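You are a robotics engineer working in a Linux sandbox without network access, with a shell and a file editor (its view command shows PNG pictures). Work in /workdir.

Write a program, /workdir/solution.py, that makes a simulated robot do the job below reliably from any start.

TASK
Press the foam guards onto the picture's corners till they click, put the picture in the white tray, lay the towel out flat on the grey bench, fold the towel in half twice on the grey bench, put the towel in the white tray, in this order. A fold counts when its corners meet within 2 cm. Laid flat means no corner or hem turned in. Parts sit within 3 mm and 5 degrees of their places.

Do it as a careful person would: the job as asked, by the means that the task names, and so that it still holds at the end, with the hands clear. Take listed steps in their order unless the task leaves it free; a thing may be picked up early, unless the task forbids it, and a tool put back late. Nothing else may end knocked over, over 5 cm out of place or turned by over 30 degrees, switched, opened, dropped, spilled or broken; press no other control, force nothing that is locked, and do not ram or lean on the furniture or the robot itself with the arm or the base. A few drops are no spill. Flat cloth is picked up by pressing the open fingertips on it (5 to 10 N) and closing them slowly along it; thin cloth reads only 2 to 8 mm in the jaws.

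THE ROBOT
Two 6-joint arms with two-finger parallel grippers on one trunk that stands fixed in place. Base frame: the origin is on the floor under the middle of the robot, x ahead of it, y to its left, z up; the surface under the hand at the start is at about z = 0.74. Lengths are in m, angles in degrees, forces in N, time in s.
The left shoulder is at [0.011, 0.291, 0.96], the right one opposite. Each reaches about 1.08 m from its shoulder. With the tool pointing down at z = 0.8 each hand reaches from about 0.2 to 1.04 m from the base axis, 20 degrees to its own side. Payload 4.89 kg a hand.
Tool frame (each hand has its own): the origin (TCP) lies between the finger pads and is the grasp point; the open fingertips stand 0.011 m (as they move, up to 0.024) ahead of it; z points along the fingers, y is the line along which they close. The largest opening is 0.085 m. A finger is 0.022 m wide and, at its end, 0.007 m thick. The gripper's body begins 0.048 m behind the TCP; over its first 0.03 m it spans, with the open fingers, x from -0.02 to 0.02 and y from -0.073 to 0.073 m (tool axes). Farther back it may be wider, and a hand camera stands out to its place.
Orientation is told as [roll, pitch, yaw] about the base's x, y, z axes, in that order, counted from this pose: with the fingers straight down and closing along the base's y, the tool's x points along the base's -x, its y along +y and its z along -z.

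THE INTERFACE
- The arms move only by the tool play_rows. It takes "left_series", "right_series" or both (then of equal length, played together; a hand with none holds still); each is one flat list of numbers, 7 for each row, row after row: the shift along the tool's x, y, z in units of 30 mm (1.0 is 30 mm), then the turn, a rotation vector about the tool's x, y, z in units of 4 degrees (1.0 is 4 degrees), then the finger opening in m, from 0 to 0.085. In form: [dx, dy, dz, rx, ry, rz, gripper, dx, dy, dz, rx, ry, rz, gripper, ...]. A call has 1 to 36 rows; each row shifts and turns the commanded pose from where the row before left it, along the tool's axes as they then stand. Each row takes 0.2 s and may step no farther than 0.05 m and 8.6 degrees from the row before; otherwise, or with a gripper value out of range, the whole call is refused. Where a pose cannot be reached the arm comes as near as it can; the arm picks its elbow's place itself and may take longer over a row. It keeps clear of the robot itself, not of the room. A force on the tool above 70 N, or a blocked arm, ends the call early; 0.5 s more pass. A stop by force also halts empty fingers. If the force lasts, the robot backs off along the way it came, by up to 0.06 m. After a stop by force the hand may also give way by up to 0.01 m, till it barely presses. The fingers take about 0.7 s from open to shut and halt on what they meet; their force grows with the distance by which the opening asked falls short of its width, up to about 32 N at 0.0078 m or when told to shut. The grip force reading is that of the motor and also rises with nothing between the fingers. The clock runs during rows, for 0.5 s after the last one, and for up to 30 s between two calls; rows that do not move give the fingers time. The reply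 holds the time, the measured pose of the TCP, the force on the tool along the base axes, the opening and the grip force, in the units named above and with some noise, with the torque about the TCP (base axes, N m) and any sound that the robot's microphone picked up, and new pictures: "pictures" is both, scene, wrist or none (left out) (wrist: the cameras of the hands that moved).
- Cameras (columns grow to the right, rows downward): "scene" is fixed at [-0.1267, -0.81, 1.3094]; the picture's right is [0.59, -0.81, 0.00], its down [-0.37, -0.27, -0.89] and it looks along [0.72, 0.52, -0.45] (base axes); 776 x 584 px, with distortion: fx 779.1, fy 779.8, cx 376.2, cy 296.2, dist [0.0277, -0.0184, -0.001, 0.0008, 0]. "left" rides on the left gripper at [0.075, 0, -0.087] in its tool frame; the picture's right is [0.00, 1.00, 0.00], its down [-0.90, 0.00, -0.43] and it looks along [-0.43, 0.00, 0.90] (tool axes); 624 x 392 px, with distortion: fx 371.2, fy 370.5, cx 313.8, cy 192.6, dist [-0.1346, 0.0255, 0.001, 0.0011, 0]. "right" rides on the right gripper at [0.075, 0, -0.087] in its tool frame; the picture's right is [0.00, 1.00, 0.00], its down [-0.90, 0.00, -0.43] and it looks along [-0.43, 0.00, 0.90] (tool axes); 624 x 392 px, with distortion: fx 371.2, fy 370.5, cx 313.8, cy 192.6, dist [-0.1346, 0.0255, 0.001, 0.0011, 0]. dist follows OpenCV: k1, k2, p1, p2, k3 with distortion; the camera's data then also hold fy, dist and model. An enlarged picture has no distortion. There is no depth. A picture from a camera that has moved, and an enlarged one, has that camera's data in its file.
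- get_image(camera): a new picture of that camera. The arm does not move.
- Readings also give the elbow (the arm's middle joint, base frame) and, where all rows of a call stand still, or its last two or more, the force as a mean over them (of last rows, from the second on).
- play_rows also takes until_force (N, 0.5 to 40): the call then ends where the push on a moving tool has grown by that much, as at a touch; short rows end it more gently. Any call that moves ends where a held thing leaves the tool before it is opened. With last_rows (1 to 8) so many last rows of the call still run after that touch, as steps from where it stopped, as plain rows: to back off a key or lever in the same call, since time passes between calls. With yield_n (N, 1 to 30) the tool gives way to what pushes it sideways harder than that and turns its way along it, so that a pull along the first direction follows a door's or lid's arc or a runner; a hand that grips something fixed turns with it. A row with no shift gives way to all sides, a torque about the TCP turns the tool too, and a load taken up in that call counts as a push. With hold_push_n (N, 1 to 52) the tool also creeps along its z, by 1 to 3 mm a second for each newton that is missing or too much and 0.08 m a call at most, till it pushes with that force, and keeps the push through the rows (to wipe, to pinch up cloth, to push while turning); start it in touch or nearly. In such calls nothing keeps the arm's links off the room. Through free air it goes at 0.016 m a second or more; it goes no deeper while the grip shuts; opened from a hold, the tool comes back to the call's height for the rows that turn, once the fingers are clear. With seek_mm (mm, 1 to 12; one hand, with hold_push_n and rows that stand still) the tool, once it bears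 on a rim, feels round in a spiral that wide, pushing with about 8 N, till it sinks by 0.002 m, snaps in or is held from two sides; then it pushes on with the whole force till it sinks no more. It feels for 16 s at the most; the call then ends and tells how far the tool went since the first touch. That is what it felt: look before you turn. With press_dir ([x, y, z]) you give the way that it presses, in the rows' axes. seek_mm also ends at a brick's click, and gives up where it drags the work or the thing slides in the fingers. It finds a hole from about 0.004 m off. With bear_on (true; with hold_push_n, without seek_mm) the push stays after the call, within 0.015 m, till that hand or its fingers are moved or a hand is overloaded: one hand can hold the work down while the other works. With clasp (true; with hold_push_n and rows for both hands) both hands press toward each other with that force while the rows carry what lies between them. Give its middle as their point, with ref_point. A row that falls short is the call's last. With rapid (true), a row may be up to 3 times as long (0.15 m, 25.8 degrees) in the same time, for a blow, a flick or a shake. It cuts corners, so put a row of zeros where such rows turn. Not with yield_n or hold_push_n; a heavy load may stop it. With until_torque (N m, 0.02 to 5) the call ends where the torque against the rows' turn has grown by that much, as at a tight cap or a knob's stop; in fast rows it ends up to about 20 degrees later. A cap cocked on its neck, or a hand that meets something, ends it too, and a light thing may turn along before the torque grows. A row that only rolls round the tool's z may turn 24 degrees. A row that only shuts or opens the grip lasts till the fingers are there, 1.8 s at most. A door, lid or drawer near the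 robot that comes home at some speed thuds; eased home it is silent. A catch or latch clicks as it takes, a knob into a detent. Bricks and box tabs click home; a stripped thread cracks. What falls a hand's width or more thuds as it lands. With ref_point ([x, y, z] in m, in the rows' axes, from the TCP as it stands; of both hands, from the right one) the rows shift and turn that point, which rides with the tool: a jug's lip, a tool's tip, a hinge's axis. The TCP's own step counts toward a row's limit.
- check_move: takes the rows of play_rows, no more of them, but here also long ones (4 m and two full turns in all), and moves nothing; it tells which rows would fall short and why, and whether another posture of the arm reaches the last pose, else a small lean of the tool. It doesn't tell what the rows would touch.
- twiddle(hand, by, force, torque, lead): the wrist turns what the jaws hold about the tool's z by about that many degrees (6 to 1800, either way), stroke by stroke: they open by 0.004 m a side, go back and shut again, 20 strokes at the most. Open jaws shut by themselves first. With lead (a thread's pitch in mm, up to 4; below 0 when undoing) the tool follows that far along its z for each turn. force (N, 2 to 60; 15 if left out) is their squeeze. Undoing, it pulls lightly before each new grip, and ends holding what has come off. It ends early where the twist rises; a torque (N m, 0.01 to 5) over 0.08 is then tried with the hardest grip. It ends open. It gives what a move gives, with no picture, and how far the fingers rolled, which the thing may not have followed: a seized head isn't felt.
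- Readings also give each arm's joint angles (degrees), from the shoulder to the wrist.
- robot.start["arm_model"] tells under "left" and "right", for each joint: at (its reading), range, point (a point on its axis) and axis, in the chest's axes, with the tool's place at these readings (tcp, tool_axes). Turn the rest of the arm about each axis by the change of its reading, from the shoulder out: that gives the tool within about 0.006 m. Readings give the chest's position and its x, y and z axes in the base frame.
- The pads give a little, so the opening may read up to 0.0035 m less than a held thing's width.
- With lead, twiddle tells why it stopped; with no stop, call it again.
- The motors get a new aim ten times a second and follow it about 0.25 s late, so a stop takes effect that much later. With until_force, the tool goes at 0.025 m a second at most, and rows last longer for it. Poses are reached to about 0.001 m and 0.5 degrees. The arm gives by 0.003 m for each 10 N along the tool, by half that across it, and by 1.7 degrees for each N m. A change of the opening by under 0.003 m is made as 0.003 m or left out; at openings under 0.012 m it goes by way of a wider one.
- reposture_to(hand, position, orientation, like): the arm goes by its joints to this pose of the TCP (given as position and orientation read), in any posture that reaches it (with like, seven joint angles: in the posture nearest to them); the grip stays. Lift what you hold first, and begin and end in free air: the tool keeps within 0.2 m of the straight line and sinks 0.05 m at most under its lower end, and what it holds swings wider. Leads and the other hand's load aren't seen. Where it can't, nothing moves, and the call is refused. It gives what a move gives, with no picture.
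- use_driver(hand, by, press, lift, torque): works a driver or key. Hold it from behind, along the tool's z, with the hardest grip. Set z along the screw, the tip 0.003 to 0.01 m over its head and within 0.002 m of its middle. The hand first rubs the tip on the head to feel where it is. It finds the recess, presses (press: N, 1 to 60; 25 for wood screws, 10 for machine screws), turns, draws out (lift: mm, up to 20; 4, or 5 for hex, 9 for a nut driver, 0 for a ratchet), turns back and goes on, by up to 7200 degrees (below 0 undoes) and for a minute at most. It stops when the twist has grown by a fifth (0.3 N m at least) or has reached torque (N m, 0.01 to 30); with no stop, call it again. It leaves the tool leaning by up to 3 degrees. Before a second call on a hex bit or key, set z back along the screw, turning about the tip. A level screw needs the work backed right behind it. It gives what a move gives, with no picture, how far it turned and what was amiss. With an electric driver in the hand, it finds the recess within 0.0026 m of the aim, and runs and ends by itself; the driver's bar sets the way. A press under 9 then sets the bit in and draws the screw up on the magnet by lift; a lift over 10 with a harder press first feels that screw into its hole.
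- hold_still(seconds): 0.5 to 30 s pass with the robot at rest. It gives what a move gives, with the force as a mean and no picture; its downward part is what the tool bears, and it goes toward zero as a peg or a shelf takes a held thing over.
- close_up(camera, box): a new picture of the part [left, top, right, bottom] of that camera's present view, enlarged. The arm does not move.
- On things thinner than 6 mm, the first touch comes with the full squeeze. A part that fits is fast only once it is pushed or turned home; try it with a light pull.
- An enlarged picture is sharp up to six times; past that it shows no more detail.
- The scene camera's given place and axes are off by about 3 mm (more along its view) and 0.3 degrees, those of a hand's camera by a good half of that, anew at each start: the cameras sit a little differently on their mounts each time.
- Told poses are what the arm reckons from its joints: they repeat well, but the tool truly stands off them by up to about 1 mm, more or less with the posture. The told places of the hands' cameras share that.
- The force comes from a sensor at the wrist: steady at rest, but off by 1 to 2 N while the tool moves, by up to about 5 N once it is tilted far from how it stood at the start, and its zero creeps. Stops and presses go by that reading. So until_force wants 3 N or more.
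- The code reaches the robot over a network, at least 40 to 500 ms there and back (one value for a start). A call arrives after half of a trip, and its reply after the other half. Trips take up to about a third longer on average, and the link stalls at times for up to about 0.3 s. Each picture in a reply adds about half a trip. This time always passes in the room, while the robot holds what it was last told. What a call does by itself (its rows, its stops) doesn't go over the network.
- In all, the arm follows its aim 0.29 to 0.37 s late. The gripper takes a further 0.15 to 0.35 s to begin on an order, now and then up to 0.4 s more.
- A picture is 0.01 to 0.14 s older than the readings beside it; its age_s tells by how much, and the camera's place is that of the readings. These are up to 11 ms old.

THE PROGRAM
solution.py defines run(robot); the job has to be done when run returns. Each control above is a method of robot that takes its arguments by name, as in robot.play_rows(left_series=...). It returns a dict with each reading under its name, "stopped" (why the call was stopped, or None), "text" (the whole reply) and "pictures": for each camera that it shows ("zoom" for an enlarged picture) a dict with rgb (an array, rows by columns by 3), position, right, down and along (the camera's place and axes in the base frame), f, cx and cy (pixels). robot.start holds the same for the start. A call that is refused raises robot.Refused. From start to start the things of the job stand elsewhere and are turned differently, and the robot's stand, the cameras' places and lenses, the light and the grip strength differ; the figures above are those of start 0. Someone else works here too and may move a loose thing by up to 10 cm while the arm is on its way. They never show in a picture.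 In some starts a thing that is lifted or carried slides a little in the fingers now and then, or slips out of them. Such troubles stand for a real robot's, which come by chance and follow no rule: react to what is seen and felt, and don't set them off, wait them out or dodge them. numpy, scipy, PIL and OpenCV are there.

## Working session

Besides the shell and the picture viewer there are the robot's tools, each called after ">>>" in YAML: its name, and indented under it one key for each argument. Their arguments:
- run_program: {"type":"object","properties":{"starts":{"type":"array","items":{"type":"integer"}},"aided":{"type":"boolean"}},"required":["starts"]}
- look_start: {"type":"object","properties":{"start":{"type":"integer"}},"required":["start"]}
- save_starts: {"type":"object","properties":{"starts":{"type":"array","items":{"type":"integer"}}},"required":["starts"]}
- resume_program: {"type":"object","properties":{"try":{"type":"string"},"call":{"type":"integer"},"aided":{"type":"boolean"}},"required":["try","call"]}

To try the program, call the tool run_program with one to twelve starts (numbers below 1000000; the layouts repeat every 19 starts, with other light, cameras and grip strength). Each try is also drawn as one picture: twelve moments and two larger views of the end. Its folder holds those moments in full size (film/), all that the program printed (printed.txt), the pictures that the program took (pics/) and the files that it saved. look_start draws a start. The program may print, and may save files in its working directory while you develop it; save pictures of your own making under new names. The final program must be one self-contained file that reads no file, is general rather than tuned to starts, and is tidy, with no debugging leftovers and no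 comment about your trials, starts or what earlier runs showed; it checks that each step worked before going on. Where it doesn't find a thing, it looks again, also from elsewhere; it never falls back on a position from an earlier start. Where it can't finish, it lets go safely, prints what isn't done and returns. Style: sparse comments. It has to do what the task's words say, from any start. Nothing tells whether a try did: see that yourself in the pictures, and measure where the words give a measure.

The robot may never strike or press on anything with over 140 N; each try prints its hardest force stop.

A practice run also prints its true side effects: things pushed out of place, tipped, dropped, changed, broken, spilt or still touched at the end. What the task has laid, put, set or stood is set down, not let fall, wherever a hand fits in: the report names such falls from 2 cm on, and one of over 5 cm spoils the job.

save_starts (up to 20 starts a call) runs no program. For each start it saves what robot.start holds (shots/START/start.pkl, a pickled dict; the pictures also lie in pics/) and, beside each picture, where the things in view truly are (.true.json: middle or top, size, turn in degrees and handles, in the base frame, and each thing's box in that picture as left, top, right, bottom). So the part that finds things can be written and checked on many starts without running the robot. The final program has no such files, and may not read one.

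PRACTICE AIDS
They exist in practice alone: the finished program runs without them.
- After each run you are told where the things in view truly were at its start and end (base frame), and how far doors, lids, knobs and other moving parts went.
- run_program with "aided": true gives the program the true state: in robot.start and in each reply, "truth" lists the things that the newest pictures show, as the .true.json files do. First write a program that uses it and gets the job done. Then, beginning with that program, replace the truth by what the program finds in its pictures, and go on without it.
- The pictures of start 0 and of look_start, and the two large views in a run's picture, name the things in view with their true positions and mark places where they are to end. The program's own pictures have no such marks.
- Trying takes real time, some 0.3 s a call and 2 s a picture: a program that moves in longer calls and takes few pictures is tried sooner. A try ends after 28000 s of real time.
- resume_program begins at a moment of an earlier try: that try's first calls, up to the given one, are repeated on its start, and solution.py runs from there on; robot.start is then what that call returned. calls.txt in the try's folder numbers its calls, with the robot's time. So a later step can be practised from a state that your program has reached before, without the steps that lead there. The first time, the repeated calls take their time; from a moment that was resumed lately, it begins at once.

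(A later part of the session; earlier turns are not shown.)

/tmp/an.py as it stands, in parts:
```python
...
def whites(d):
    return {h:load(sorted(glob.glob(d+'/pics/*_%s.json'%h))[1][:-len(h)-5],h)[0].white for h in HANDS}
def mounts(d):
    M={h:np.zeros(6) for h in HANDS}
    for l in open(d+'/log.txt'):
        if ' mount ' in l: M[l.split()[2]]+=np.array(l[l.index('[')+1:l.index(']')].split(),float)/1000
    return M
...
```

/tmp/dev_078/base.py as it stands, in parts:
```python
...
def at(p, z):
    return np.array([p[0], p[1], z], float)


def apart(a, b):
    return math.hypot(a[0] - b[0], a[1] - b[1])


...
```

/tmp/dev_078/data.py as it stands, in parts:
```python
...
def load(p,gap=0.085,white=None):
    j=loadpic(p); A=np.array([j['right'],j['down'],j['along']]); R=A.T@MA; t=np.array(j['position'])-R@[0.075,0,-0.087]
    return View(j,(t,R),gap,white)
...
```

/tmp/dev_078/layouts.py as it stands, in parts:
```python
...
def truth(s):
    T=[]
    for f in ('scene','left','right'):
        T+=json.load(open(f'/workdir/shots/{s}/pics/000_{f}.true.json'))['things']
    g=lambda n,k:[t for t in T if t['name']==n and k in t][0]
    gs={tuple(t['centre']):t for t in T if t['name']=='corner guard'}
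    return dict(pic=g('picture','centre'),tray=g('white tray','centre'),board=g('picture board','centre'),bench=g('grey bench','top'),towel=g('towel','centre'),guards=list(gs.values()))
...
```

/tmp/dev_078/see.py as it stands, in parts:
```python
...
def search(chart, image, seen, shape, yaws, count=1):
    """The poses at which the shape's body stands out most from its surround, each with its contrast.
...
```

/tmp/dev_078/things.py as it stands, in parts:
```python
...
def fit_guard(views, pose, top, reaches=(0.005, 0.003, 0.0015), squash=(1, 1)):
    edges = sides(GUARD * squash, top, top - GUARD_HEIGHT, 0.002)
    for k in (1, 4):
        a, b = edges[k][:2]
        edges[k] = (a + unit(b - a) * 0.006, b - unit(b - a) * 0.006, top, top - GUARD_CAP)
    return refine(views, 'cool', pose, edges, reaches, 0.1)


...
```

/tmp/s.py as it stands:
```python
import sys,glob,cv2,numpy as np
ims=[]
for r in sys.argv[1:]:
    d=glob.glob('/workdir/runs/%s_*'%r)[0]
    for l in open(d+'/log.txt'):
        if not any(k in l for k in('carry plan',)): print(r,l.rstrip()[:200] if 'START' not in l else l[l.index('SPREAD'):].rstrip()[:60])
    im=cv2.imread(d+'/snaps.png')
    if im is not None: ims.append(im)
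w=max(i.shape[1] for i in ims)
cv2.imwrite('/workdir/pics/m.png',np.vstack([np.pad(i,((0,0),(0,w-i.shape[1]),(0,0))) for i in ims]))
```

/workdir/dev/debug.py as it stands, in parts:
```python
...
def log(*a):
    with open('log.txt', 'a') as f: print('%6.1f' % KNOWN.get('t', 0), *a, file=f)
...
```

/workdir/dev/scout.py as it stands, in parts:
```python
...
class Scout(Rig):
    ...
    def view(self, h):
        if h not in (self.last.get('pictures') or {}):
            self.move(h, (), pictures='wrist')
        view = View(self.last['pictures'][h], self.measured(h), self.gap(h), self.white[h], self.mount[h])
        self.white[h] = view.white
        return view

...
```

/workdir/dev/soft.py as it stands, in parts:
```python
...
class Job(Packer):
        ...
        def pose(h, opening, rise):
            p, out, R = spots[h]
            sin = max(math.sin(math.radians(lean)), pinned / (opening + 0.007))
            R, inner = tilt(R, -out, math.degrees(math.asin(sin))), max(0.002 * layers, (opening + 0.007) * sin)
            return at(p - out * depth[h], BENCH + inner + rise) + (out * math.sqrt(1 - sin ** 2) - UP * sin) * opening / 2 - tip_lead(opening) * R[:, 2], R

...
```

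```bash
cd /workdir && cat dev/cloth.py; cat /tmp/an.py; echo ----; cat /tmp/r.py; echo ----; cat /tmp/gs.py
```

```text
TOWEL_SIZE, LAYER = (0.295, 0.414), 0.0055
STRIPE, STRIPE_PITCH, SELVAGE = 0.0162, 0.07, 0.0008
FIRST_STRIPE = {'cream': 0.074, 'red': 0.0595}
HEM_BANDS = {'cream': ((0.003, 0.012, 1), (0.022, 0.062, 0), (0.074, 0.082, 1)),
             'red': ((0.004, 0.045, 0), (0.057, 0.066, 1), (0.078, 0.09, 0))}
Tip = namedtuple('Tip', 'point run ahead behind doubt hem')


def disc(radius, res):
    return cv2.getStructuringElement(cv2.MORPH_ELLIPSE, (2 * round(radius / res) + 1,) * 2)


class Cloth:
    """The towel as seen from above: its mask, its cream stripes and its outline, which runs anticlockwise."""

    STEP = 0.002

    def __init__(self, views, centre, half, z):
        self.chart = chart = Chart(views, centre, half, 0.0015, z)
        red, self.seen = chart.draw('red')
        red = cv2.morphologyEx(np.uint8(red > 0.5), cv2.MORPH_OPEN, disc(0.003, chart.res))
        banded = cv2.morphologyEx(red, cv2.MORPH_CLOSE, disc(0.012, chart.res))
        count, labels, stats, _ = cv2.connectedComponentsWithStats(banded)
        self.found = count > 1 and stats[1:, 4].max() * chart.res ** 2 > 0.008
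        if not self.found:
            return
        self.red = red * (labels == 1 + np.argmax(stats[1:, 4]))
        self.cream = self.adjoining(chart.draw('cream')[0] > 0.5, chart.draw('light')[0], banded)
        whole = cv2.morphologyEx(self.red | self.cream, cv2.MORPH_CLOSE, disc(0.0045, chart.res))
        whole = cv2.morphologyEx(whole, cv2.MORPH_OPEN, disc(0.003, chart.res))
        contour = max(cv2.findContours(whole, cv2.RETR_EXTERNAL, cv2.CHAIN_APPROX_NONE)[0], key=cv2.contourArea)
        self.mask = cv2.drawContours(np.zeros_like(whole), [contour], -1, 1, -1)
        self.cream *= self.mask
        self.area = self.mask.sum() * chart.res ** 2
        self.centre = chart.P[self.mask > 0].mean(0)
        hidden = chart.point(contour[cv2.erode(self.seen, np.ones((7, 7)), borderValue=0)[contour[:, 0, 1], contour[:, 0, 0]] == 0, 0, ::-1])
        self.hidden = hidden[len(hidden) // 2] if len(hidden) > 3 else None
        ring = gaussian_filter1d(chart.point(contour[:, 0, ::-1]), 1.2, axis=0, mode='wrap')
        if np.cross(ring, np.roll(ring, -1, 0))[:, 2].sum() < 0:
            ring = ring[::-1]
        run = np.r_[0, np.cumsum(np.linalg.norm(np.diff(ring, axis=0), axis=1))]
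        self.outline = np.stack([np.interp(np.arange(0, run[-1], self.STEP), run, c) for c in ring.T], 1)

    def adjoining(self, pale, light, banded):
        """The pale cells between red bands, or next to one and lighter than the bench beyond."""
        cells, nearest = distance_transform_edt(self.red == 0, return_indices=True)
        way = (np.indices(pale.shape) - nearest) / np.maximum(cells, 1)
        beyond = map_coordinates(light, nearest + way * 0.026 / self.chart.res, order=0, mode='nearest')
        pale = pale & ((banded > 0) | (light > 1.07 * beyond)) & (cells * self.chart.res < STRIPE + 0.005)
        return np.uint8(pale & pale[tuple(np.int32(np.round(nearest + way * np.minimum(cells, 4))))] & (self.red == 0))

    def along(self, i, start, end):
        steps = np.arange(round(abs(start) / self.STEP), round(abs(end) / self.STEP) + 1) * int(np.sign(end))
        return self.outline[(i + steps) % len(self.outline)]

    def likeness(self, point, hem, side, bands):
        """How well the stripes by a point match those by a corner with its hem that way."""
        shares = []
        for start, end, pale in bands:
            P = point + np.linspace(0.006, 0.055, 10)[:, None, None] * hem + np.linspace(start, end, 6)[:, None] * side
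            shares.append(map_coordinates(self.cream if pale else self.red, self.chart.pixels(P).T[::-1], order=0).mean())
        return np.mean(shares) / 2 + min(shares) / 2

    def tips(self):
        """Where the outline is pointed, each place with the doubt that it is a corner of the towel and not of a fold."""
        k, found = round(0.03 / self.STEP), []
        ahead, behind = np.roll(self.outline, -k, 0) - self.outline, np.roll(self.outline, k, 0) - self.outline
        angles = np.degrees(np.arctan2(np.cross(ahead, behind)[:, 2], np.sum(ahead * behind, 1))) % 360
        for i in np.flatnonzero((angles == minimum_filter1d(angles, 2 * k + 1, mode='wrap')) & (angles < 150)):
            point, ways = self.outline[i], [unit(np.diff(self.along(i, s * 0.008, s * 0.045), axis=0).sum(0)) for s in (1, -1)]
            angle = (bearing(ways[1]) - bearing(ways[0])) % 360
            like, hem = max((self.likeness(point, *ways[::way], bands), hem) for hem, bands in HEM_BANDS.items() for way in (1, -1))
            pale = self.cream[(np.linalg.norm(self.chart.P - point, axis=-1) < 0.034) & (self.mask > 0)].mean()
            by_stripes, by_shape = 1.5 * (1 - like) + abs(angle - 88) / 70, 0.45 + 3 * pale + max(angle - 95, 0) / 100
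            found.append(Tip(point, i * self.STEP, *ways, *min((by_stripes, hem), (by_shape, 'red'))))
        return found

    def edges(self):
        """Pairs of tips that may be the ends of an edge, in the outline's order, each with a cost; short hems cost least."""
        pairs, girth = [], len(self.outline) * self.STEP
        for first, second in itertools.permutations(self.tips(), 2):
            span, run = apart(first.point, second.point), (second.run - first.run) % girth
            long = first.hem != second.hem
            if span > 0.12 and run < girth / 2:
                misfit = 20 * max(span - TOWEL_SIZE[long] - 0.015, 0) + 3 * abs(run - TOWEL_SIZE[long]) + 5 * max(0.2 - span, 0)
                pairs.append((first.doubt + second.doubt + misfit + 0.25 * long, first, second))
        return pairs

    def corners(self):
        """The outline's four corners (near right, far right, far left, near left), and how much of each is missing."""
        found, missing = [], []
        yaw = wrap(cv2.minAreaRect(np.float32(self.outline[:, :2]))[2], 90)
        for slant in (-135, -45, 45, 135):
            i = np.argmax(self.outline @ heading(yaw + slant))
            lines = []
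            for sign in (1, -1):
                dx, dy, x, y = cv2.fitLine(np.float32(self.along(i, sign * 0.008, sign * 0.05)[:, :2]), cv2.DIST_HUBER, 0.001, 1e-4, 1e-4)[:, 0]
                inward = np.array([-dy, dx]) * np.sign(np.array([-dy, dx]) @ (self.centre[:2] - (x, y)))
                lines.append((inward, inward @ (x, y) + SELVAGE))
            (n, c), (m, d) = lines
            square = abs(n @ m) < 0.45
            corner = at(np.linalg.solve([n, m], [c, d]), self.chart.z) if square else self.outline[i]
            found.append(corner)
            missing.append(apart(corner, self.outline[i]) if square else 0.03)
        return np.array(found), np.array(missing)

    def hems(self, corners):
        """The colours of the flat towel's near and far hem."""
        along = unit(corners[1] - corners[0])
        left = np.cross(UP, along)
        ways = ((left, along), (left, -along), (-left, -along), (-left, along))
        return max(itertools.permutations(HEM_BANDS), key=lambda hems: sum(
            self.likeness(corner, *way, HEM_BANDS[hem]) for corner, way, hem in zip(corners, ways, hems + hems[::-1])))

    def top_corner(self, corner, along, out, hem, z):
        """The top layer's corner near a corner of the outline, from where its first two stripes end; along runs down the side edge."""
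        res, ends, first = 0.0005, [], FIRST_STRIPE[hem]
        for middle in (first, first + STRIPE_PITCH):
            s, t = middle + np.arange(-0.05, 0.05, res), np.arange(-0.07, 0.025, res)
            P = at(corner, z) + s[:, None, None] * along + t[:, None] * out
            red = self.chart.draw('red', P=P)[0]
            pale = cv2.blur(1 - red, (round(0.016 / res), round(STRIPE / res)))[30:-30]
            (i, j), (m, n) = [(30 + pale[:, k].argmax(), k) for k in (20, 70)]
            if min(pale[i - 30, j], pale[m - 30, n]) < 0.6:
                return None
            rows = m + (np.arange(n, len(t)) - n) * (m - i) / (n - j)
            lines = [map_coordinates(red, [rows + d / res, np.arange(n, len(t))], order=1) > 0.5 for d in (-0.005, -0.002, 0.002, 0.005, -0.013, 0.013)]
            runs = [np.argmax(np.r_[line != (k >= 4), True]) for k, line in enumerate(lines)]
            end = min(sorted(runs[:4])[0], max(runs[4:]), len(rows) - 1)
            ends.append(at(corner, z) + (s[0] + res * rows[end]) * along + (t[n + end] - SELVAGE) * out)
        return ends[0] + first * unit(unit(ends[0] - ends[1]) - 2 * along)

    def flat(self):
        """The corners if the towel lies square and open, with no corner or hem turned in."""
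        corners, missing = self.corners()
        lengths = np.array([apart(corners[k], corners[k - 1]) for k in range(4)])
        error = lengths - np.tile(TOWEL_SIZE, 2)
        log('flat?', 'area %.4f' % self.area, (error * 1000).round(), (missing * 1000).round(), mm(corners[:, None] - own()[np.linalg.norm(corners[:, None] - own(), axis=-1).argmin(1)][:, None]), towel_fact())  #D
        return corners if self.area > 0.117 and missing.max() < 0.0065 and -0.016 < error.min() and error.max() < 0.012 else None
import sys,glob,json,os,re
os.chdir('/tmp')
src=''.join(open('/workdir/dev/%s.py'%p).read()+'\n\n' for p in 'base debug kin rig see things cloth scout rigid soft'.split())
exec(src)
sys.path.insert(0,'/tmp'); from hp import held
def load(stem,h,gap=OPEN,white=None,mount=np.zeros(6)):
    pic=json.load(open(stem+h+'.json')); pic['rgb']=cv2.imread(stem+h+'.png')[...,::-1]
    A=np.array([pic['right'],pic['down'],pic['along']]); M=np.array([[0,1,0],[-0.9027,0,-0.4302],[-0.4302,0,0.9027]])
    R=A.T@M; p=np.array(pic['position'])-R@LENS
    pic.setdefault('dist',None)
    return View(pic,(p,R),gap,white,mount),p,R
def whites(d):
    return {h:load(sorted(glob.glob(d+'/pics/*_%s.json'%h))[1][:-len(h)-5],h)[0].white for h in HANDS}
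def mounts(d):
    M={h:np.zeros(6) for h in HANDS}
    for l in open(d+'/log.txt'):
        if ' mount ' in l: M[l.split()[2]]+=np.array(l[l.index('[')+1:l.index(']')].split(),float)/1000
    return M
def states(d):
    L=open(d+'/log.txt').read().split('\n'); T=[json.loads(l) for l in open(d+'/truth.jsonl')]
    def tow(t):
        r=[x for e in T if e['t']<=t+0.06 for x in e['truth'] if x['name']=='towel']
        return np.array(r[-1]['own_corners'])
    S={}
    for l in L:
        w=l.split()
        if len(w)<2: continue
        if w[1]=='flat?':
            F=tow(float(w[0])); c=F.mean(0); ids=[int(np.argmax((F-c)[:,:2]@v)) for v in ((-1,1),(1,1),(1,-1),(-1,-1))]; S['flat']=F[ids]; S['yaw']=bearing(F[ids[1]]-F[ids[0]])
        if w[1] in('FOLD1','FOLD2','BOXED'): S[w[1]]=tow(float(w[0]))[ids]
        if w[1]=='BOXED': S['byaw']=float(w[2])
    return S
----
import sys,glob,re
for d in sorted(glob.glob('/workdir/runs/%s_start*'%sys.argv[1]),key=lambda d:int(d.split('start')[1])):
    L=open(d+'/log.txt').read().split('\n'); s=''; n=0; g=sum(' grip ' in l for l in L)
    for l in L:
        w=l.split()
        if len(w)<2: continue
        if w[1]=='taut': n+=1
        if w[1]=='stir': s+=' stir'
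        if w[1]=='FOLD1': s+=' L%d F1%s'%(n,l[l.index('['):l.index('seen')].replace(' ','')); n=0
        if w[1]=='FOLD2': s+=' F2=%s'%w[3]
        if w[1]=='seen': s+='/%s'%w[3]
        if w[1]=='UNFOLDED': s+=' U'
        if w[1]=='BOXED': s+=' BOX=%s'%w[3]
        if w[1]=='FAIL': s+=' FAIL '+l[11:50]
    k=int(d.split('start')[1]); print(k,'(%d)'%(k%19),'g%d m%d'%(g,sum(' mount ' in l for l in L)),s,'t',[l for l in L if re.match(r' *[0-9]+\.[0-9] ',l)][-1].split()[0],open(d+'/printed.txt').read()[:150].strip())
----
exec(open('/tmp/an.py').read())
import pickle
out=[]
for d in sorted(sum((glob.glob('/workdir/runs/%s_*'%r) for r in ('067','071','073','078','080')),[])):
    T=[json.loads(l) for l in open(d+'/truth.jsonl')]; S=sorted({f[:f.rindex('_')+1] for f in glob.glob(d+'/pics/*.png')})
    L=[l for l in open(d+'/log.txt').read().split('\n') if re.match(r' *[0-9]+\.[0-9] ',l)]
    if not any(' frame ' in l for l in L): continue
    print(d[-12:],len(T),len(S),end='; ')
    E=[]
    for e,s in zip(T,S):
        if e['t']>450: break
        G=[(*x['centre'][:2],x['yaw'],x['centre'][2]+0.0095,x.get('tilt',0)) for x in e['truth'] if x['name']=='corner guard']; F=[(*x['centre'][:2],x['yaw']) for x in e['truth'] if x['name']=='picture']
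        tags=[l for l in L if abs(float(l.split()[0])-e['t'])<0.06 and ' ! ' not in l]
        E.append(dict(t=e['t'],stem=s,G=np.array(G),F=np.array(F),tags=[l.split()[1] for l in tags],lines=tags))
    out.append((d,E))
pickle.dump(out,open('/tmp/gs.pkl','wb'))
for e in out[-3][1][:14]: print(e['t'],e['stem'][-4:],len(e['G']),e['tags'])
```

```bash
cd /workdir && d=runs/080_start83; ls $d/pics | head -40 | tr '\n' ' '; echo; head -30 $d/calls.txt | cut -c1-100; python3 - <<'E'
import json
T=[json.loads(l) for l in open('/workdir/runs/080_start83/truth.jsonl')]
print([(e['n'],e['t']) for e in T[:30]])
print(T[5]['truth'])
E
head -40 $d/log.txt | cut -c1-220
```

```text
000_left.json 000_left.png 000_right.json 000_right.png 000_scene.json 000_scene.png 001_left.json 001_left.png 001_right.json 001_right.png 002_left.json 002_left.png 002_right.json 002_right.png 003_left.json 003_left.png 005_left.json 005_left.png 006_left.json 006_left.png 008_left.json 008_left.png 009_left.json 009_left.png 011_left.json 011_left.png 012_left.json 012_left.png 017_left.json 017_left.png 027_left.json 027_left.png 029_left.json 029_left.png 034_left.json 034_left.png 036_left.json 036_left.png 037_left.json 037_left.png 
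1 1.9 s play_rows
2 4.5 s play_rows
3 15.8 s play_rows
4 20.5 s play_rows
5 24.3 s play_rows
6 27.8 s play_rows
7 35.9 s play_rows
8 37.7 s play_rows
9 45.0 s play_rows
10 46.0 s play_rows
11 47.4 s play_rows
12 49.9 s play_rows
13 53.0 s play_rows
14 54.5 s play_rows
15 56.0 s play_rows
16 57.9 s play_rows
17 60.0 s play_rows
18 61.2 s play_rows
19 63.1 s play_rows
20 64.0 s play_rows
21 65.7 s play_rows
22 68.7 s play_rows
23 69.7 s play_rows
24 71.1 s play_rows
25 74.4 s play_rows
26 78.5 s play_rows
27 82.9 s play_rows
28 89.5 s play_rows
29 93.8 s play_rows
30 96.2 s play_rows
[(0, 0.0), (1, 1.9), (2, 4.5), (3, 15.8), (4, 20.5), (5, 24.3), (6, 27.8), (7, 35.9), (8, 37.7), (9, 45.0), (10, 46.0), (11, 47.4), (12, 49.9), (13, 53.0), (14, 54.5), (15, 56.0), (16, 57.9), (17, 60.0), (18, 61.2), (19, 63.1), (20, 64.0), (21, 65.7), (22, 68.7), (23, 69.7), (24, 71.1), (25, 74.4), (26, 78.5), (27, 82.9), (28, 89.5), (29, 93.8)]
[{'name': 'corner guard', 'centre': [0.521, 0.194, 0.763], 'size': [0.048, 0.048, 0.019], 'yaw': -106.0, 'tilt': 0, 'foot_top_z': [0.754, 0.773]}, {'name': 'corner guard', 'centre': [0.595, 0.174, 0.763], 'size': [0.048, 0.048, 0.019], 'yaw': -106.0, 'tilt': 0, 'foot_top_z': [0.754, 0.773]}, {'name': 'corner guard', 'centre': [0.494, 0.098, 0.763], 'size': [0.048, 0.048, 0.019], 'yaw': -106.0, 'tilt': 0, 'foot_top_z': [0.754, 0.773]}, {'name': 'corner guard', 'centre': [0.567, 0.077, 0.763], 'size': [0.048, 0.048, 0.019], 'yaw': -106.0, 'tilt': 0, 'foot_top_z': [0.754, 0.773]}, {'name': 'picture', 'centre': [0.704, 0.091, 0.764], 'size': [0.17, 0.13, 0.02], 'yaw': -106.0, 'tilt': 0, 'foot_top_z': [0.754, 0.774]}, {'name': 'towel', 'centre': [0.658, -0.221, 0.759], 'corners': [[0.531, -0.131, 0.744], [0.641, -0.335, 0.752], [0.722, -0.306, 0.772], [0.76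, -0.087, 0.743]], 'top_z': 0.803, 'own_corners': [[0.612, -0.236, 0.743], [0.668, -0.339, 0.743], [0.76, -0.087, 0.743], [0.531, -0.131, 0.744]], 'lies_open': 0.32}, {'name': 'grey bench', 'top': [0.77, -0.27, 0.74], 'size': [1.58, 0.8], 'yaw': -90.0}, {'name': 'picture board', 'centre': [0.629, 0.112, 0.749], 'size': [0.22, 0.34, 0.019], 'yaw': -106.0, 'tilt': 0, 'foot_top_z': [0.74, 0.759]}]
   4.5 survey 4 front 0.367 [{'yaw': -90.0, 'centre': [0.77, -0.27, 0.74]}] (-3.4 1.1 -0.6) (-1.1 -1.3 1.4) (-2.6 -1.9 0.4)
  35.9 mount left 12 [ 0.2  0.7  2.3 -0.   0.2  0. ] rms 0.48 ['(-0.1 -1.3 0.4)', '(1.4 -1.8 0.3)', '(-1.4 -3.3 0.3)', '(1.7 -2.2 0.4)']
  37.7 frame (0.5 -3.0 1.1) loose 4
  45.0 guard [0.49, 0.31, -0.06] (1.3 -2.9 0.2)
  49.9  grip 0.0308 16.2 [-0.5 -0.2  0.8] inhand [-4, -1, 0] over 0.5
  53.0  over 2 0.0473 agree 1.00 0.82 over 0.5 seen 5.6 inhand [-5, 0, 0] (0.4 1.4 0.7) seat [-1, -4] [0, -4]
  56.0  in 8.5 [-1.4  0.5  4.7] ('true', [-2, -5], 10)
  63.1  press 7.7 False [-0.2 -0.5 31.4]
  65.7 frame (0.2 -0.1 2.5) loose 4
  68.7 guard [0.52, 0.34, 0.18] (0.4 -3.4 0.2)
  74.4  grip 0.0308 18.0 [-2.2  0.2  4.8] inhand [-2, -1, 3] over 2.5
  78.5  over 1 0.0305 agree 0.70 0.28 over 2.5 seen 6.8 inhand [-1, 1, 3] (1.8 -3.3 -0.7) seat [-117, 79] [-101, 61]
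  82.9  over 2 0.0308 agree 1.00 0.19 over 2.5 seen 8.4 inhand [-1, -1, 3] (0.6 2.2 0.4) seat [-127, 56] [-123, 60]
  89.5  over 0 0.0308 agree 1.00 0.18 over 2.5 seen 7.7 inhand [-1, 0, 2] (-0.6 -2.8 -0.4) seat [-81, 66] [-79, 67]
  93.8  over 3 0.0308 agree 0.84 0.02 over 2.5 seen 7.2 inhand [-1, -1, 2] (-2.4 -0.8 -0.1) seat [-91, 41] [-91, 43]
 120.1 frame (1.5 1.2 -0.3) loose 3
 122.8 guard [0.58, 0.2, 0.04] (0.6 -3.0 -0.6)
 128.8  grip 0.0308 16.0 [-0.2 -0.1  0.9] inhand [-1, -8, -1] over -0.3
 135.3  over 0 0.0651 agree 0.46 0.68 over -0.3 seen -4.8 inhand [2, 1, -8] (1.8 -3.0 11.5) seat [1, 0] [1, 1]
 137.7   ! 42 stopped in row 7 (left hand): the held thing left the tool; the commanded pose is now the measured one
 143.4 frame (1.8 0.9 0.5) loose 1
 150.1   ! 47 heard: thud
 150.1 guard [0.37, 0.18, 0.44] (-0.8 -6.4 0.9)
 155.0  grip 0.0475 36.2 [-4.5  2.8  2.8] inhand [-6, 0, 6] over 0.7
 159.1  over 1 0.0475 agree 0.79 0.41 over 0.7 seen 6.2 inhand [-6, 1, 6] (-0.1 -0.9 -0.3) seat [31, 88] [26, 90]
 161.7  in -0.9 [-0.6 -0.4  0.2] ('true', [37, 84], 12)
 170.5   ! 54 the left tool went since the first touch: [-0.0065, -0.0005, -0.0003] | stopped in row 3 (left hand): it sank and bears again, or is held from two sides; the commanded pose is now the measured one
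 170.5  seek -0.3 [-0.4 -0.5  1.9] ('true', [53, 78], -10)
 171.6  over 1 0.0475 agree 0.79 0.61 over 6.2 seen 7.9 inhand [-6, 1, 6] (1.2 -1.6 -0.0) seat [109, -66] [45, 79]
 174.7  in 1.7 [-0.4  0.1  2. ] ('true', [54, 78], -10)
 192.0   ! 58 the left tool went since the first touch: [0.0042, 0.0032, -0.0007]
 192.0  seek 2.3 [-1.9  3.8  6. ] ('true', [44, 66], -10)
 193.1  over 1 0.0475 agree 0.79 0.66 over 7.9 seen 7.8 inhand [-6, 1, 6] (0.5 -1.8 -0.7) seat [103, -71] [51, 76]
 195.9  in -0.0 [ 2.6  0.6 -0.1] ('true', [50, 67], -10)
 213.2   ! 62 the left tool went since the first touch: [0.0064, 0.0001, -0.0012]
 213.2  seek 1.8 [0.  7.8 9.3] ('true', [42, 64], -10)
 214.3  over 1 0.0475 agree 0.81 0.65 over 7.8 seen 9.8 inhand [-5, 0, 5] (2.7 -2.7 -1.2) seat [105, -71] [51, 77]
 217.4  in 3.4 [-1.2 -0.8  2. ] ('true', [48, 69], -10)
 234.8   ! 66 the left tool went since the first touch: [-0.0003, -0.0011, -0.0003]
 234.8  seek 4.5 [-5.1 -4.5  7.1] ('true', [40, 68], -10)
```

```bash
cd /workdir && cat > /tmp/m.py <<'E'
import sys,cv2,numpy as np
out=sys.argv[1]; cols=int(sys.argv[2]); ims=[cv2.imread(f) for f in sys.argv[3:]]
h,w=ims[0].shape[:2]; ims=[cv2.resize(i,(w,h)) for i in ims]
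while len(ims)%cols: ims.append(np.zeros_like(ims[0]))
cv2.imwrite(out,np.vstack([np.hstack(ims[i:i+cols]) for i in range(0,len(ims),cols)]))
E
d=runs/080_start83/pics; python3 /tmp/m.py /tmp/o.png 3 $d/00{3,5,6,8,9}_left.png $d/012_left.png; grep -v get_ runs/080_start83/calls.txt | head -0; for f in 003 005 006 008 009 011 012; do python3 -c "
import json;p=json.load(open('$d/${f}_left.json'));print('$f',p['position'],p['along'],p.get('age_s'))"; done
```

```text
003 [0.6654, 0.099, 1.0544] [0.0325, 0.1317, -0.9908] 0.1
005 [0.5474, 0.1304, 0.9734] [0.1305, -0.0323, -0.9909] 0.114
006 [0.5476, 0.131, 1.0535] [0.0341, 0.1333, -0.9905] 0.128
008 [0.5472, 0.1308, 0.9739] [-0.1261, 0.0565, -0.9904] 0.127
009 [0.547, 0.1306, 0.9732] [-0.0346, -0.1351, -0.9902] 0.124
011 [0.6663, 0.098, 1.054] [-0.0361, -0.1351, -0.9902] 0.112
012 [0.5071, 0.1237, 0.9254] [0.1161, 0.4115, -0.904] 0.108
```

View /tmp/o.png

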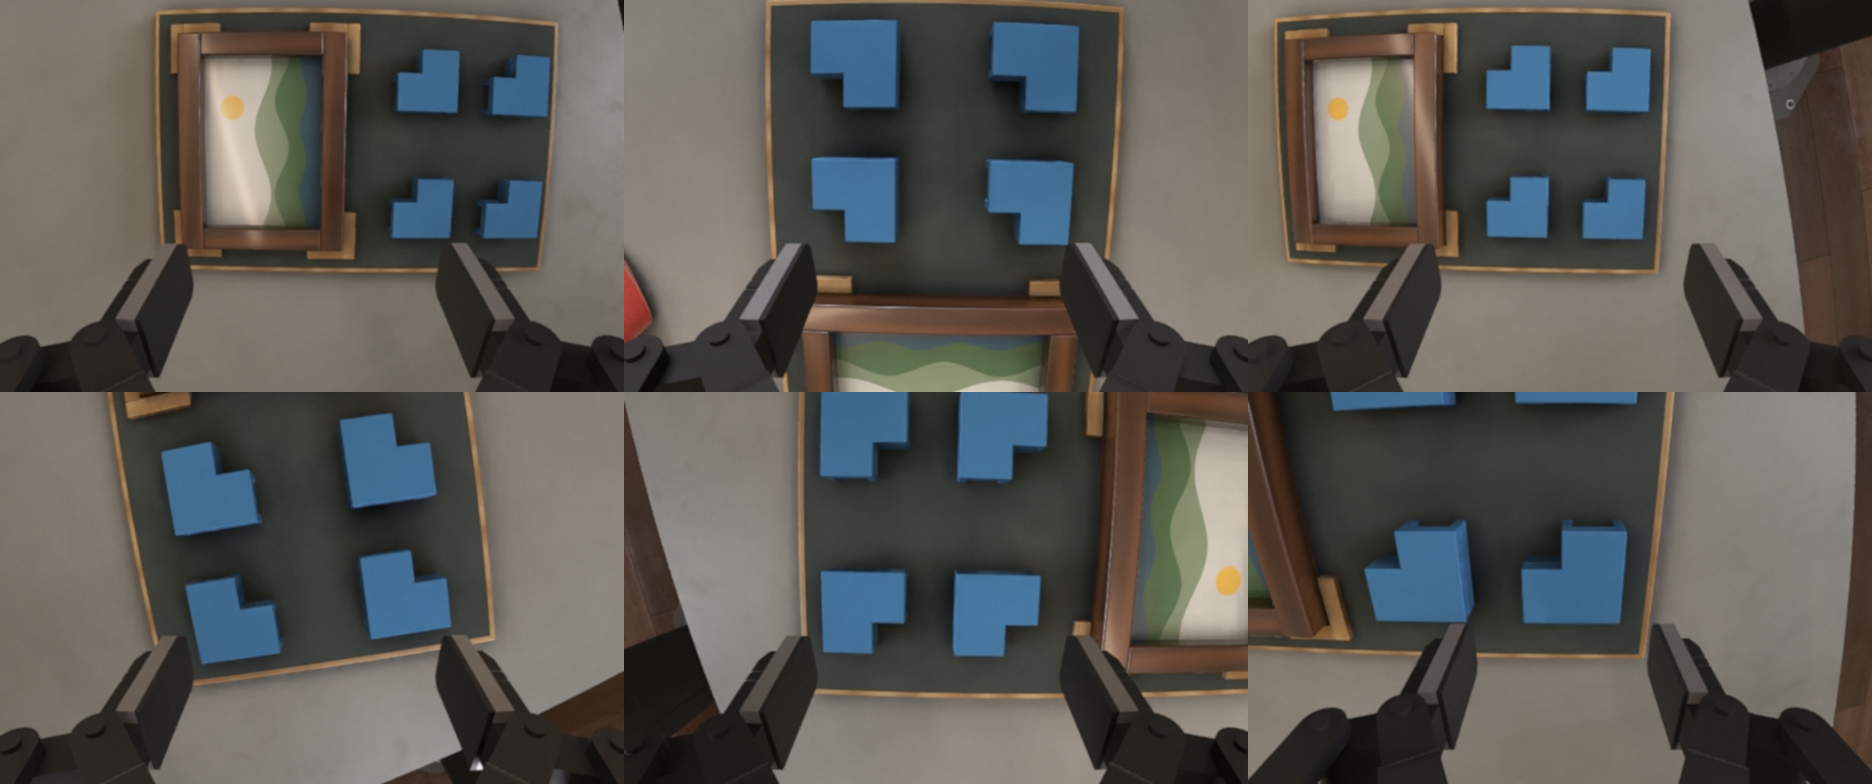

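```bash
cd /workdir && cat > /tmp/so.py <<'E'
import glob,re,sys,numpy as np
for d in sorted(sum((glob.glob('/workdir/runs/%s_*'%r) for r in sys.argv[1:]),[])):
    L=open(d+'/log.txt').read().split('\n'); mz=None; E=[]; I=[]; T=[]
    for l in L:
        if ' mount left' in l: mz=l[l.index('[')+1:l.index(']')].split()[:3]
        m=re.search(r' over \d (\S+) agree (\S+) \S+ over (\S+) seen (\S+) inhand \[(\S+), (\S+), (\S+)\]',l)
        if m and float(m[1])>0.045 and float(m[2])>0.55: E.append(round(float(m[4])-float(m[7]),1))
        m=re.search(r" in (\S+) .*'true', \[(\S+), (\S+)\], (\S+)\)",l)
        if m: T.append('%s(%s,%s,%s)'%m.groups())
    if mz: print(d.split('/')[-1],mz,'err',E[:6],' '.join(T[:6]))
E
python3 /tmp/so.py 071 073 078 080
```

```text
073_start20 ['0.6', '0.6', '2.3'] err [] 1.9(0,-1,11) 2.9(1,0,10) 2.0(2,1,11) 8.5(-5,5,11)
073_start28 ['0.7', '-0.2', '1.9'] err [] 2.6(3,0,10) 8.5(0,0,3) -0.1(1,0,10) 0.8(0,1,10)
073_start33 ['3.9', '0.1', '1.2'] err [] 8.5(0,0,4) -0.6(0,2,10) -0.1(1,-1,11) 0.6(1,-1,10)
073_start38 ['1.4', '-0.4', '-0.1'] err [] 8.5(0,1,5) 8.5(0,0,2) -0.9(1,2,11) 8.5(-1,0,2)
073_start40 ['1.3', '0.5', '2.'] err [] 8.5(0,0,4) 2.1(1,1,10) -2.5(2,2,11) 1.9(2,-1,10)
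073_start42 ['-0.1', '0.7', '2.2'] err [] 3.3(0,0,9) 2.0(2,1,10) -1.0(3,0,11) 2.0(1,1,11)
073_start45 ['0.9', '-2.', '2.6'] err [] 2.6(0,-1,10) -2.1(3,0,10) -0.4(-1,-2,10) 3.3(0,-1,9)
073_start48 ['-0.9', '1.', '1.3'] err [] 1.2(0,0,9) 0.9(0,1,9) 1.5(0,-1,9)
073_start49 ['-2.2', '-1.7', '1.7'] err [] 8.5(1,0,3) 2.2(3,1,11) -0.4(0,0,10) 8.5(0,0,3)
078_start58 ['1.8', '1.4', '2.7'] err [-0.3, -0.1, -0.2, 0.4] 1.2(0,0,9) 8.5(0,0,3) 0.9(0,0,9) 0.4(2,1,11)
078_start59 ['-0.5', '1.1', '2.5'] err [-1.6, -1.0, -2.6] 8.5(0,1,3) -0.2(1,0,10) 8.5(1,-1,1)
078_start60 ['0.2', '0.6', '1.9'] err [-2.3, 0.7, -0.1, 0.8] -1.6(0,-1,11) 8.2(1,1,3) 1.2(0,-1,9) 0.8(2,0,10)
078_start61 ['-0.1', '-0.7', '-0.7'] err [1.8, 1.1, 1.3, 1.8] 2.9(0,0,9) 2.0(0,0,9) 1.5(1,-3,10) 1.7(0,0,10)
078_start63 ['-0.2', '1.6', '1.1'] err [-0.3, -1.1, -0.8, -1.4] 5.7(0,0,4) -0.3(-1,-1,9) -0.1(1,0,9) -0.5(0,-1,10)
078_start64 ['-0.5', '1.3', '2.'] err [-0.2, -0.5, -0.2, -0.4] 1.0(0,-1,10) 8.5(1,0,3) 8.5(1,0,3) 8.5(1,-1,1)
078_start65 ['-1.9', '-1.2', '0.9'] err [0.8, -0.1, 1.5, 0.1] 0.6(1,1,10) 1.4(1,0,10) 1.5(1,0,10) 0.5(2,-1,10)
078_start67 ['0.4', '-0.3', '0.7'] err [-2.8, -1.9, -0.2, -0.5] 8.5(0,0,1) 8.5(0,-1,1) 8.5(0,0,2) 8.5(0,0,1)
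078_start68 ['0.5', '0.8', '1.3'] err [1.1, 0.4, -0.9, -0.4] 8.5(1,1,3) 1.3(2,1,10) 1.3(0,0,9) 0.7(0,1,10)
078_start69 ['0.1', '0.2', '2.8'] err [-1.2, -1.4] 6.1(0,1,3) 8.5(1,0,1)
080_start66 ['0.7', '-0.1', '3.2'] err [1.0, 0.9, 1.5, -0.4] 1.8(2,1,10) 2.0(1,0,9) 1.4(1,-1,10) 1.2(0,1,9)
080_start70 ['-0.5', '1.3', '2.'] err [0.5, 0.4, 0.7, 1.4] 1.9(0,0,9) 8.5(0,1,4) 2.6(0,0,9) 1.0(0,-3,11)
080_start71 ['-0.3', '2.', '1.9'] err [2.1, 1.4, 3.0, 1.0] 2.3(-1,2,10) 1.8(0,-2,10) 2.9(-2,0,10) 1.9(-2,0,11)
080_start72 ['-0.1', '0.6', '1.3'] err [3.1, 3.5, 1.7, 3.1] 2.9(5,0,11) 2.2(-1,2,12) 1.6(4,0,10) 8.4(0,-1,6)
080_start73 ['-0.3', '-0.4', '1.6'] err [-0.8, -0.7, -1.1, -1.3] 8.5(1,-1,1) -0.8(1,-2,10) 0.3(0,1,9) 0.4(0,0,9)
080_start74 ['-2.5', '0.7', '1.4'] err [3.1, 2.8, 1.7, 3.3] 3.0(-2,-2,10) 8.5(0,0,5) 2.3(2,2,10) 2.7(2,1,10)
080_start75 ['-2.8', '-1.1', '1.3'] err [1.6, 2.2, 2.5, 2.6] 2.8(1,0,10) 1.9(2,-2,11) 2.9(0,-2,11) 8.5(-1,1,4)
080_start76 ['-2.6', '0.3', '1.9'] err [2.2, 0.4, 2.5, 2.0] 2.4(-2,0,10) 1.4(-1,3,10) 1.8(2,0,10) 2.9(1,1,10)
080_start78 ['0.3', '-0.3', '2.1'] err [5.0, 3.5, 4.5, 2.8] 4.5(-3,1,11) 4.5(3,3,10) 3.9(3,-3,11) 4.1(6,-2,10)
080_start83 ['0.2', '0.7', '2.3'] err [5.6, 0.2, 1.9, 1.8, 4.8, 2.7] 8.5(-2,-5,10) -0.9(37,84,12) 1.7(54,78,-10) -0.0(50,67,-10) 3.4(48,69,-10) -2.7(44,67,-10)
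080_start87 ['-0.2', '-1.1', '3.1'] err [3.9, 3.2, 2.4, 1.5] 4.1(2,-1,10) 2.9(4,0,10) 2.3(3,-2,11) 8.5(-1,0,5)
080_start88 ['-0.6', '-2.7', '1.9'] err [-1.7, -2.5, -0.6, 0.2] 5.4(0,0,3) -2.1(0,0,10) 4.7(0,0,5) -0.0(0,-1,10)
```

```bash
cd /workdir && cat > /tmp/gs.py <<'E'
exec(open('/tmp/an.py').read())
import pickle
out=[]
for d in sorted(sum((glob.glob('/workdir/runs/%s_*'%r) for r in ('078','080')),[])):
    T=[json.loads(l) for l in open(d+'/truth.jsonl')]
    L=[l for l in open(d+'/log.txt').read().split('\n') if re.match(r' *[0-9]+\.[0-9] ',l)]
    if not any(' frame ' in l for l in L): continue
    E=[]
    for e in T:
        s=d+'/pics/%03d_'%e['n']
        if not glob.glob(s+'*.png'): continue
        G=[(*x['centre'][:2],x['yaw'],x['centre'][2]+0.0095,x.get('tilt',0)) for x in e['truth'] if x['name']=='corner guard']; F=[(*x['centre'][:2],x['yaw']) for x in e['truth'] if x['name']=='picture']
        tags=[l for l in L if abs(float(l.split()[0])-e['t'])<0.06 and ' ! ' not in l]
        E.append(dict(t=e['t'],stem=s,G=np.array(G),F=np.array(F),tags=[l.split()[1] for l in tags],lines=tags))
    out.append((d,E))
pickle.dump(out,open('/tmp/gs.pkl','wb'))
E
python3 /tmp/gs.py
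cat > /tmp/g2.py <<'E'
exec(open('/tmp/an.py').read())
import pickle
D=pickle.load(open('/tmp/gs.pkl','rb'))
def depth(view,pose,top,slide):
    zs=top+np.arange(-0.012,0.0121,0.0015); sight=at(pose,top)-view.c
    ag=np.array([fit_guard([view],at(view.c+sight*(z-view.c[2])/sight[2],pose[2]) if slide else pose,z,(0.007,0.005,0.003,0.0015))[1] for z in zs])
    return np.average(zs,weights=np.maximum(ag-ag.max()+0.15,0))-top
for d,E in D:
    W=whites(d); M=mounts(d); a=[];b=[]
    for e in E:
        if 'guard' in e['tags'] or 'over' in e['tags']:
            gap=0.062
            if 'over' in e['tags']: gap=float(e['lines'][e['tags'].index('over')].split()[3])
            if gap<0.045: continue
            v,p,R=load(e['stem'],'left',gap,W['left'],M['left'])
            g=min(e['G'],key=lambda g:apart(g,p))
            if g[4]>3 or apart(g,p)>0.02: continue
            (b if 'over' in e['tags'] else a).append(round(-1000*depth(v,g[:3],g[3],True),1))
    print(d[-11:],'mz %.1f'%(M['left'][2]*1000),'pre',a[:5],'held',b[:5],'diff %.1f'%(np.mean(a[:5])-np.mean(b[:5])))
E
python3 /tmp/g2.py
```

```text
078_start57 mz 0.0 pre [] held [] diff nan
078_start58 mz 2.7 pre [-12.0] held [-12.0] diff 0.0
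078_start59 mz 2.5 pre [2.2] held [] diff nan
078_start60 mz 1.9 pre [] held [-11.3] diff nan
078_start61 mz -0.7 pre [] held [6.2] diff nan
078_start62 mz 0.0 pre [-11.3] held [] diff nan
078_start63 mz 1.1 pre [] held [] diff nan
078_start64 mz 2.0 pre [] held [] diff nan
078_start65 mz 0.9 pre [] held [-11.4] diff nan
078_start67 mz 0.7 pre [] held [] diff nan
078_start68 mz 1.3 pre [] held [] diff nan
078_start69 mz 2.8 pre [-6.0] held [-1.2] diff -4.8
080_start66 mz 3.2 pre [-10.4] held [] diff nan
080_start70 mz 2.0 pre [-9.9] held [] diff nan
080_start71 mz 1.9 pre [] held [] diff nan
080_start72 mz 1.3 pre [] held [] diff nan
080_start73 mz 1.6 pre [-11.6] held [] diff nan
080_start74 mz 1.4 pre [] held [] diff nan
080_start75 mz 1.3 pre [] held [] diff nan
080_start76 mz 1.9 pre [] held [] diff nan
080_start78 mz 2.1 pre [-9.0] held [] diff nan
080_start83 mz 2.3 pre [7.2, 7.6] held [] diff nan
080_start87 mz 3.1 pre [] held [] diff nan
080_start88 mz 1.9 pre [] held [] diff nan
numpy/_core/fromnumeric.py:3860: RuntimeWarning: Mean of empty slice.
  return _methods._mean(a, axis=axis, dtype=dtype,
numpy/_core/_methods.py:144: RuntimeWarning: invalid value encountered in scalar divide
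  ret = ret.dtype.type(ret / rcount)
```

```bash
cd /workdir && cat > /tmp/g3.py <<'E'
exec(open('/tmp/an.py').read())
import pickle
D=pickle.load(open('/tmp/gs.pkl','rb'))
d,E=D[-1]
for e in E[:16]:
    v,p,R=load(e['stem'],'left')
    print(e['t'],e['stem'][-4:],e['tags'],p.round(3),e['G'].round(3).tolist()[:1])
E
python3 /tmp/g3.py; ls runs/080_start88/pics | grep png | head -30 | tr '\n' ' '; grep -n "guard\|over" runs/080_start88/log.txt | head -4 | cut -c1-100; head -24 runs/080_start88/calls.txt | tr '\n' ';'
```

```text
0.0 000_ [] [0.56  0.034 1.051] [[0.459, 0.083, -92.0, 0.772, 0.0]]
2.0 001_ [] [0.421 0.151 1.173] [[0.459, 0.083, -92.0, 0.772, 0.0]]
4.0 002_ ['survey'] [0.592 0.151 1.194] [[0.459, 0.083, -92.0, 0.772, 0.0]]
16.4 003_ [] [0.628 0.073 0.949] [[0.459, 0.083, -92.0, 0.772, 0.0]]
25.0 005_ [] [0.542 0.034 0.868] [[0.459, 0.083, -92.0, 0.772, 0.0]]
33.1 006_ [] [0.498 0.081 0.948] [[0.459, 0.083, -92.0, 0.772, 0.0]]
45.3 010_ ['guard'] [0.452 0.046 0.868] [[0.459, 0.083, -92.0, 0.772, 0.0]]
46.3 011_ [] [ 0.495 -0.01   0.868] [[0.452, 0.11, -99.0, 0.772, 0.0]]
49.4 013_ [] [ 0.622 -0.016  0.949] [[0.452, 0.112, -100.0, 0.772, 0.0]]
53.1 014_ ['frame'] [0.453 0.085 0.838] [[0.452, 0.112, -100.0, 0.772, 0.0]]
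69.0 019_ ['over'] [ 0.62  -0.016  0.949] [[0.452, 0.112, -100.0, 0.772, 0.0]]
72.1 021_ ['in'] [ 0.449 -0.016  0.838] [[0.452, 0.112, -100.0, 0.772, 0.0]]
96.6 026_ ['press'] [ 0.612 -0.043  0.81 ] [[0.451, 0.116, -100.0, 0.772, 0.0]]
139.9 038_ [] [ 0.62  -0.017  0.95 ] [[0.449, 0.115, -100.0, 0.772, 0.0]]
141.6 039_ [] [0.537 0.093 0.838] [[0.449, 0.116, -100.0, 0.772, 0.0]]
153.8 044_ [] [0.717 0.097 0.809] [[0.449, 0.116, -100.0, 0.772, 0.0]]
000_left.png 000_right.png 000_scene.png 001_left.png 001_right.png 002_left.png 002_right.png 003_left.png 005_left.png 006_left.png 010_left.png 011_left.png 013_left.png 014_left.png 019_left.png 021_left.png 026_left.png 038_left.png 039_left.png 044_left.png 056_left.png 057_left.png 062_left.png 073_left.png 075_left.png 079_left.png 090_left.png 097_left.png 098_left.png 099_right.png 4:  45.3 guard [0.89, 0.57, 0.48] (1.1 0.1 0.1)
6:  58.1 guard [0.86, 0.38, 0.25] (1.4 -0.1 0.2)
7:  64.1  grip 0.0304 18.0 [-0.7  0.8  0.5] inhand [0, 0, 1] over 1.1
8:  69.0  over 3 0.0475 agree 1.00 0.65 over 1.1 seen -1.7 inhand [1, -1, 0] (1.2 0.6 0.7) seat [1, 
1 2.0 s play_rows;2 4.0 s play_rows;3 16.4 s play_rows;4 21.1 s play_rows;5 25.0 s play_rows;6 33.1 s play_rows;7 34.2 s play_rows;8 38.3 s play_rows;9 40.1 s play_rows;10 45.3 s play_rows;11 46.3 s play_rows;12 47.7 s play_rows;13 49.4 s play_rows;14 53.1 s play_rows;15 58.1 s play_rows;16 59.1 s play_rows;17 60.5 s play_rows;18 64.1 s play_rows;19 69.0 s play_rows;20 70.4 s play_rows;21 72.1 s play_rows;22 89.4 s play_rows;23 91.0 s play_rows;24 93.0 s play_rows;
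```

```bash
cd /workdir && cat runs/080_start88/pics/014_left.json | tr -d ' \n' | cut -c1-600; echo; cat > /tmp/gs.py <<'E'
exec(open('/tmp/an.py').read())
import pickle
out=[]
for d in sorted(sum((glob.glob('/workdir/runs/%s_*'%r) for r in ('078','080')),[])):
    T={e['t']:e['truth'] for e in map(json.loads,open(d+'/truth.jsonl'))}
    L=[l for l in open(d+'/log.txt').read().split('\n') if re.match(r' *[0-9]+\.[0-9] ',l)]
    if not any(' frame ' in l for l in L): continue
    S=sorted(f[:-8] for f in glob.glob(d+'/pics/*left.png'))[3:60]
    PR=[load(s,'left')[1:] for s in S]; i=0; E=[]
    for l in L:
        w=l.split()
        if w[1] not in('guard','over'): continue
        t=T[min(T,key=lambda t:abs(t-float(w[0])))]
        G=[(*x['centre'][:2],x['yaw'],x['foot_top_z'][1],x.get('tilt',0)) for x in t if x['name']=='corner guard']
        lo,hi=(0.83,0.845) if w[1]=='guard' else (0.795,0.822)
        for j in range(i,len(S)):
            p,R=PR[j]
            if lo<p[2]<hi and R[2,2]<-0.999 and G and min(apart(g,p) for g in G)<0.016:
                E.append(dict(kind=w[1],stem=S[j],g=np.array(min(G,key=lambda g:apart(g,p))),gap=0.062 if w[1]=='guard' else float(w[3]),line=l)); i=j+1; break
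    out.append((d,E))
pickle.dump(out,open('/tmp/gs.pkl','wb'))
E
python3 /tmp/gs.py
cat > /tmp/g2.py <<'E'
exec(open('/tmp/an.py').read())
import pickle
D=pickle.load(open('/tmp/gs.pkl','rb'))
def depth(view,pose,top,slide):
    zs=top+np.arange(-0.012,0.0121,0.0015); sight=at(pose,top)-view.c
    ag=np.array([fit_guard([view],at(view.c+sight*(z-view.c[2])/sight[2],pose[2]) if slide else pose,z,(0.007,0.005,0.003,0.0015))[1] for z in zs])
    return np.average(zs,weights=np.maximum(ag-ag.max()+0.15,0))-top
for d,E in D:
    W=whites(d); M=mounts(d); a=[];b=[]
    for e in E[:10]:
        if e['gap']<0.045 or e['g'][4]>3: continue
        v,p,R=load(e['stem'],'left',e['gap'],W['left'],M['left']); g=e['g']
        (b if e['kind']=='over' else a).append(round(-1000*depth(v,g[:3],g[3],True),1))
    if a and b: print(d[-11:],'mz %.1f'%(M['left'][2]*1000),'pre',a[:5],'held',b[:5],'diff %.1f'%(np.mean(a[:5])-np.mean(b[:5])))
E
python3 /tmp/g2.py
```

```text
{"position":[0.5283,0.0825,0.9252],"right":[-0.0324,-0.9994,-0.0023],"down":[-0.9016,0.0283,0.4317],"along":[-0.4314,0.016,-0.9021],"f":371.2,"cx":313.8,"cy":192.6,"fy":370.5,"dist":[-0.1346,0.0255,0.001,0.0011,0],"model":"radial","age_s":0.021}

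078_start57 mz 0.0 pre [4.2, 4.5, 4.2, 4.5] held [3.9, 3.7, 4.5, 4.5] diff 0.2
078_start58 mz 2.7 pre [3.0, 3.1, 3.0, 3.2, 2.7] held [3.0, 1.9, 2.9] diff 0.4
078_start59 mz 2.5 pre [2.7, 2.6, 2.7, 2.3, 2.3] held [2.1] diff 0.4
078_start60 mz 1.9 pre [3.1, 3.2, 3.3, 3.5] held [2.8, 3.7, 2.5, 3.7] diff 0.1
078_start61 mz -0.7 pre [4.0, 3.8, 4.2, 4.2, 4.2] held [4.7, 3.9, 4.0, 3.7] diff 0.0
078_start62 mz 0.0 pre [4.3, 4.2, 4.5, 4.2, 4.2] held [3.7, 3.4, 3.7, 3.7] diff 0.7
078_start63 mz 1.1 pre [2.2, 2.0, 1.6, 1.9, 3.2] held [2.1, 1.9, 2.2] diff 0.1
078_start64 mz 2.0 pre [2.8, 2.9, 2.7, 2.7, 2.6] held [3.1, 2.3, 2.1] diff 0.2
078_start65 mz 0.9 pre [3.2, 3.7, 3.8, 3.3] held [3.7, 3.4, 3.7, 3.7] diff -0.1
078_start67 mz 0.7 pre [2.6, 2.7, 2.5, 2.7, 2.6] held [2.3, 2.6, 2.2, 2.3] diff 0.3
078_start68 mz 1.3 pre [4.2, 4.2, 4.1, 4.1] held [4.5, 4.0, 3.6, 3.3] diff 0.3
080_start66 mz 3.2 pre [4.9, 5.0, 4.2, 4.9] held [3.7, 3.8, 3.8, 3.8] diff 1.0
080_start70 mz 2.0 pre [4.1, 4.5, 4.1, 4.6] held [4.6, 3.8, 3.8, 4.6] diff 0.1
080_start71 mz 1.9 pre [5.5, 5.7, 6.0, 6.0] held [5.2, 5.2, 4.6, 5.2] diff 0.8
080_start72 mz 1.3 pre [5.7, 6.0, 5.7, 6.0] held [6.5, 7.5, 5.2, 8.2] diff -1.0
080_start73 mz 1.6 pre [2.5, 2.9, 2.4, 2.8] held [2.2, 1.4, 2.2, 2.3] diff 0.6
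080_start74 mz 1.4 pre [6.1, 6.5, 6.5, 6.5, 6.0] held [6.1, 5.1, 5.2, 5.2] diff 0.9
080_start75 mz 1.3 pre [4.6, 5.4, 5.4, 5.2] held [5.4, 5.9, 6.5, 5.4] diff -0.7
080_start76 mz 1.9 pre [5.7, 5.7, 5.9, 5.7] held [5.2, 4.5, 5.8, 5.2] diff 0.6
080_start78 mz 2.1 pre [7.2, 6.8, 6.8, 6.8] held [8.2, 6.7, 6.7, 6.4] diff -0.1
080_start83 mz 2.3 pre [8.5, 8.4, 8.3] held [9.1] diff -0.7
080_start87 mz 3.1 pre [6.6, 6.3, 6.3, 6.7] held [8.1, 6.7, 5.7, 6.0] diff -0.2
080_start88 mz 1.9 pre [3.0, 2.6, 3.0, 2.3, 3.0] held [2.2, 2.2, 2.2, 2.2] diff 0.6
```

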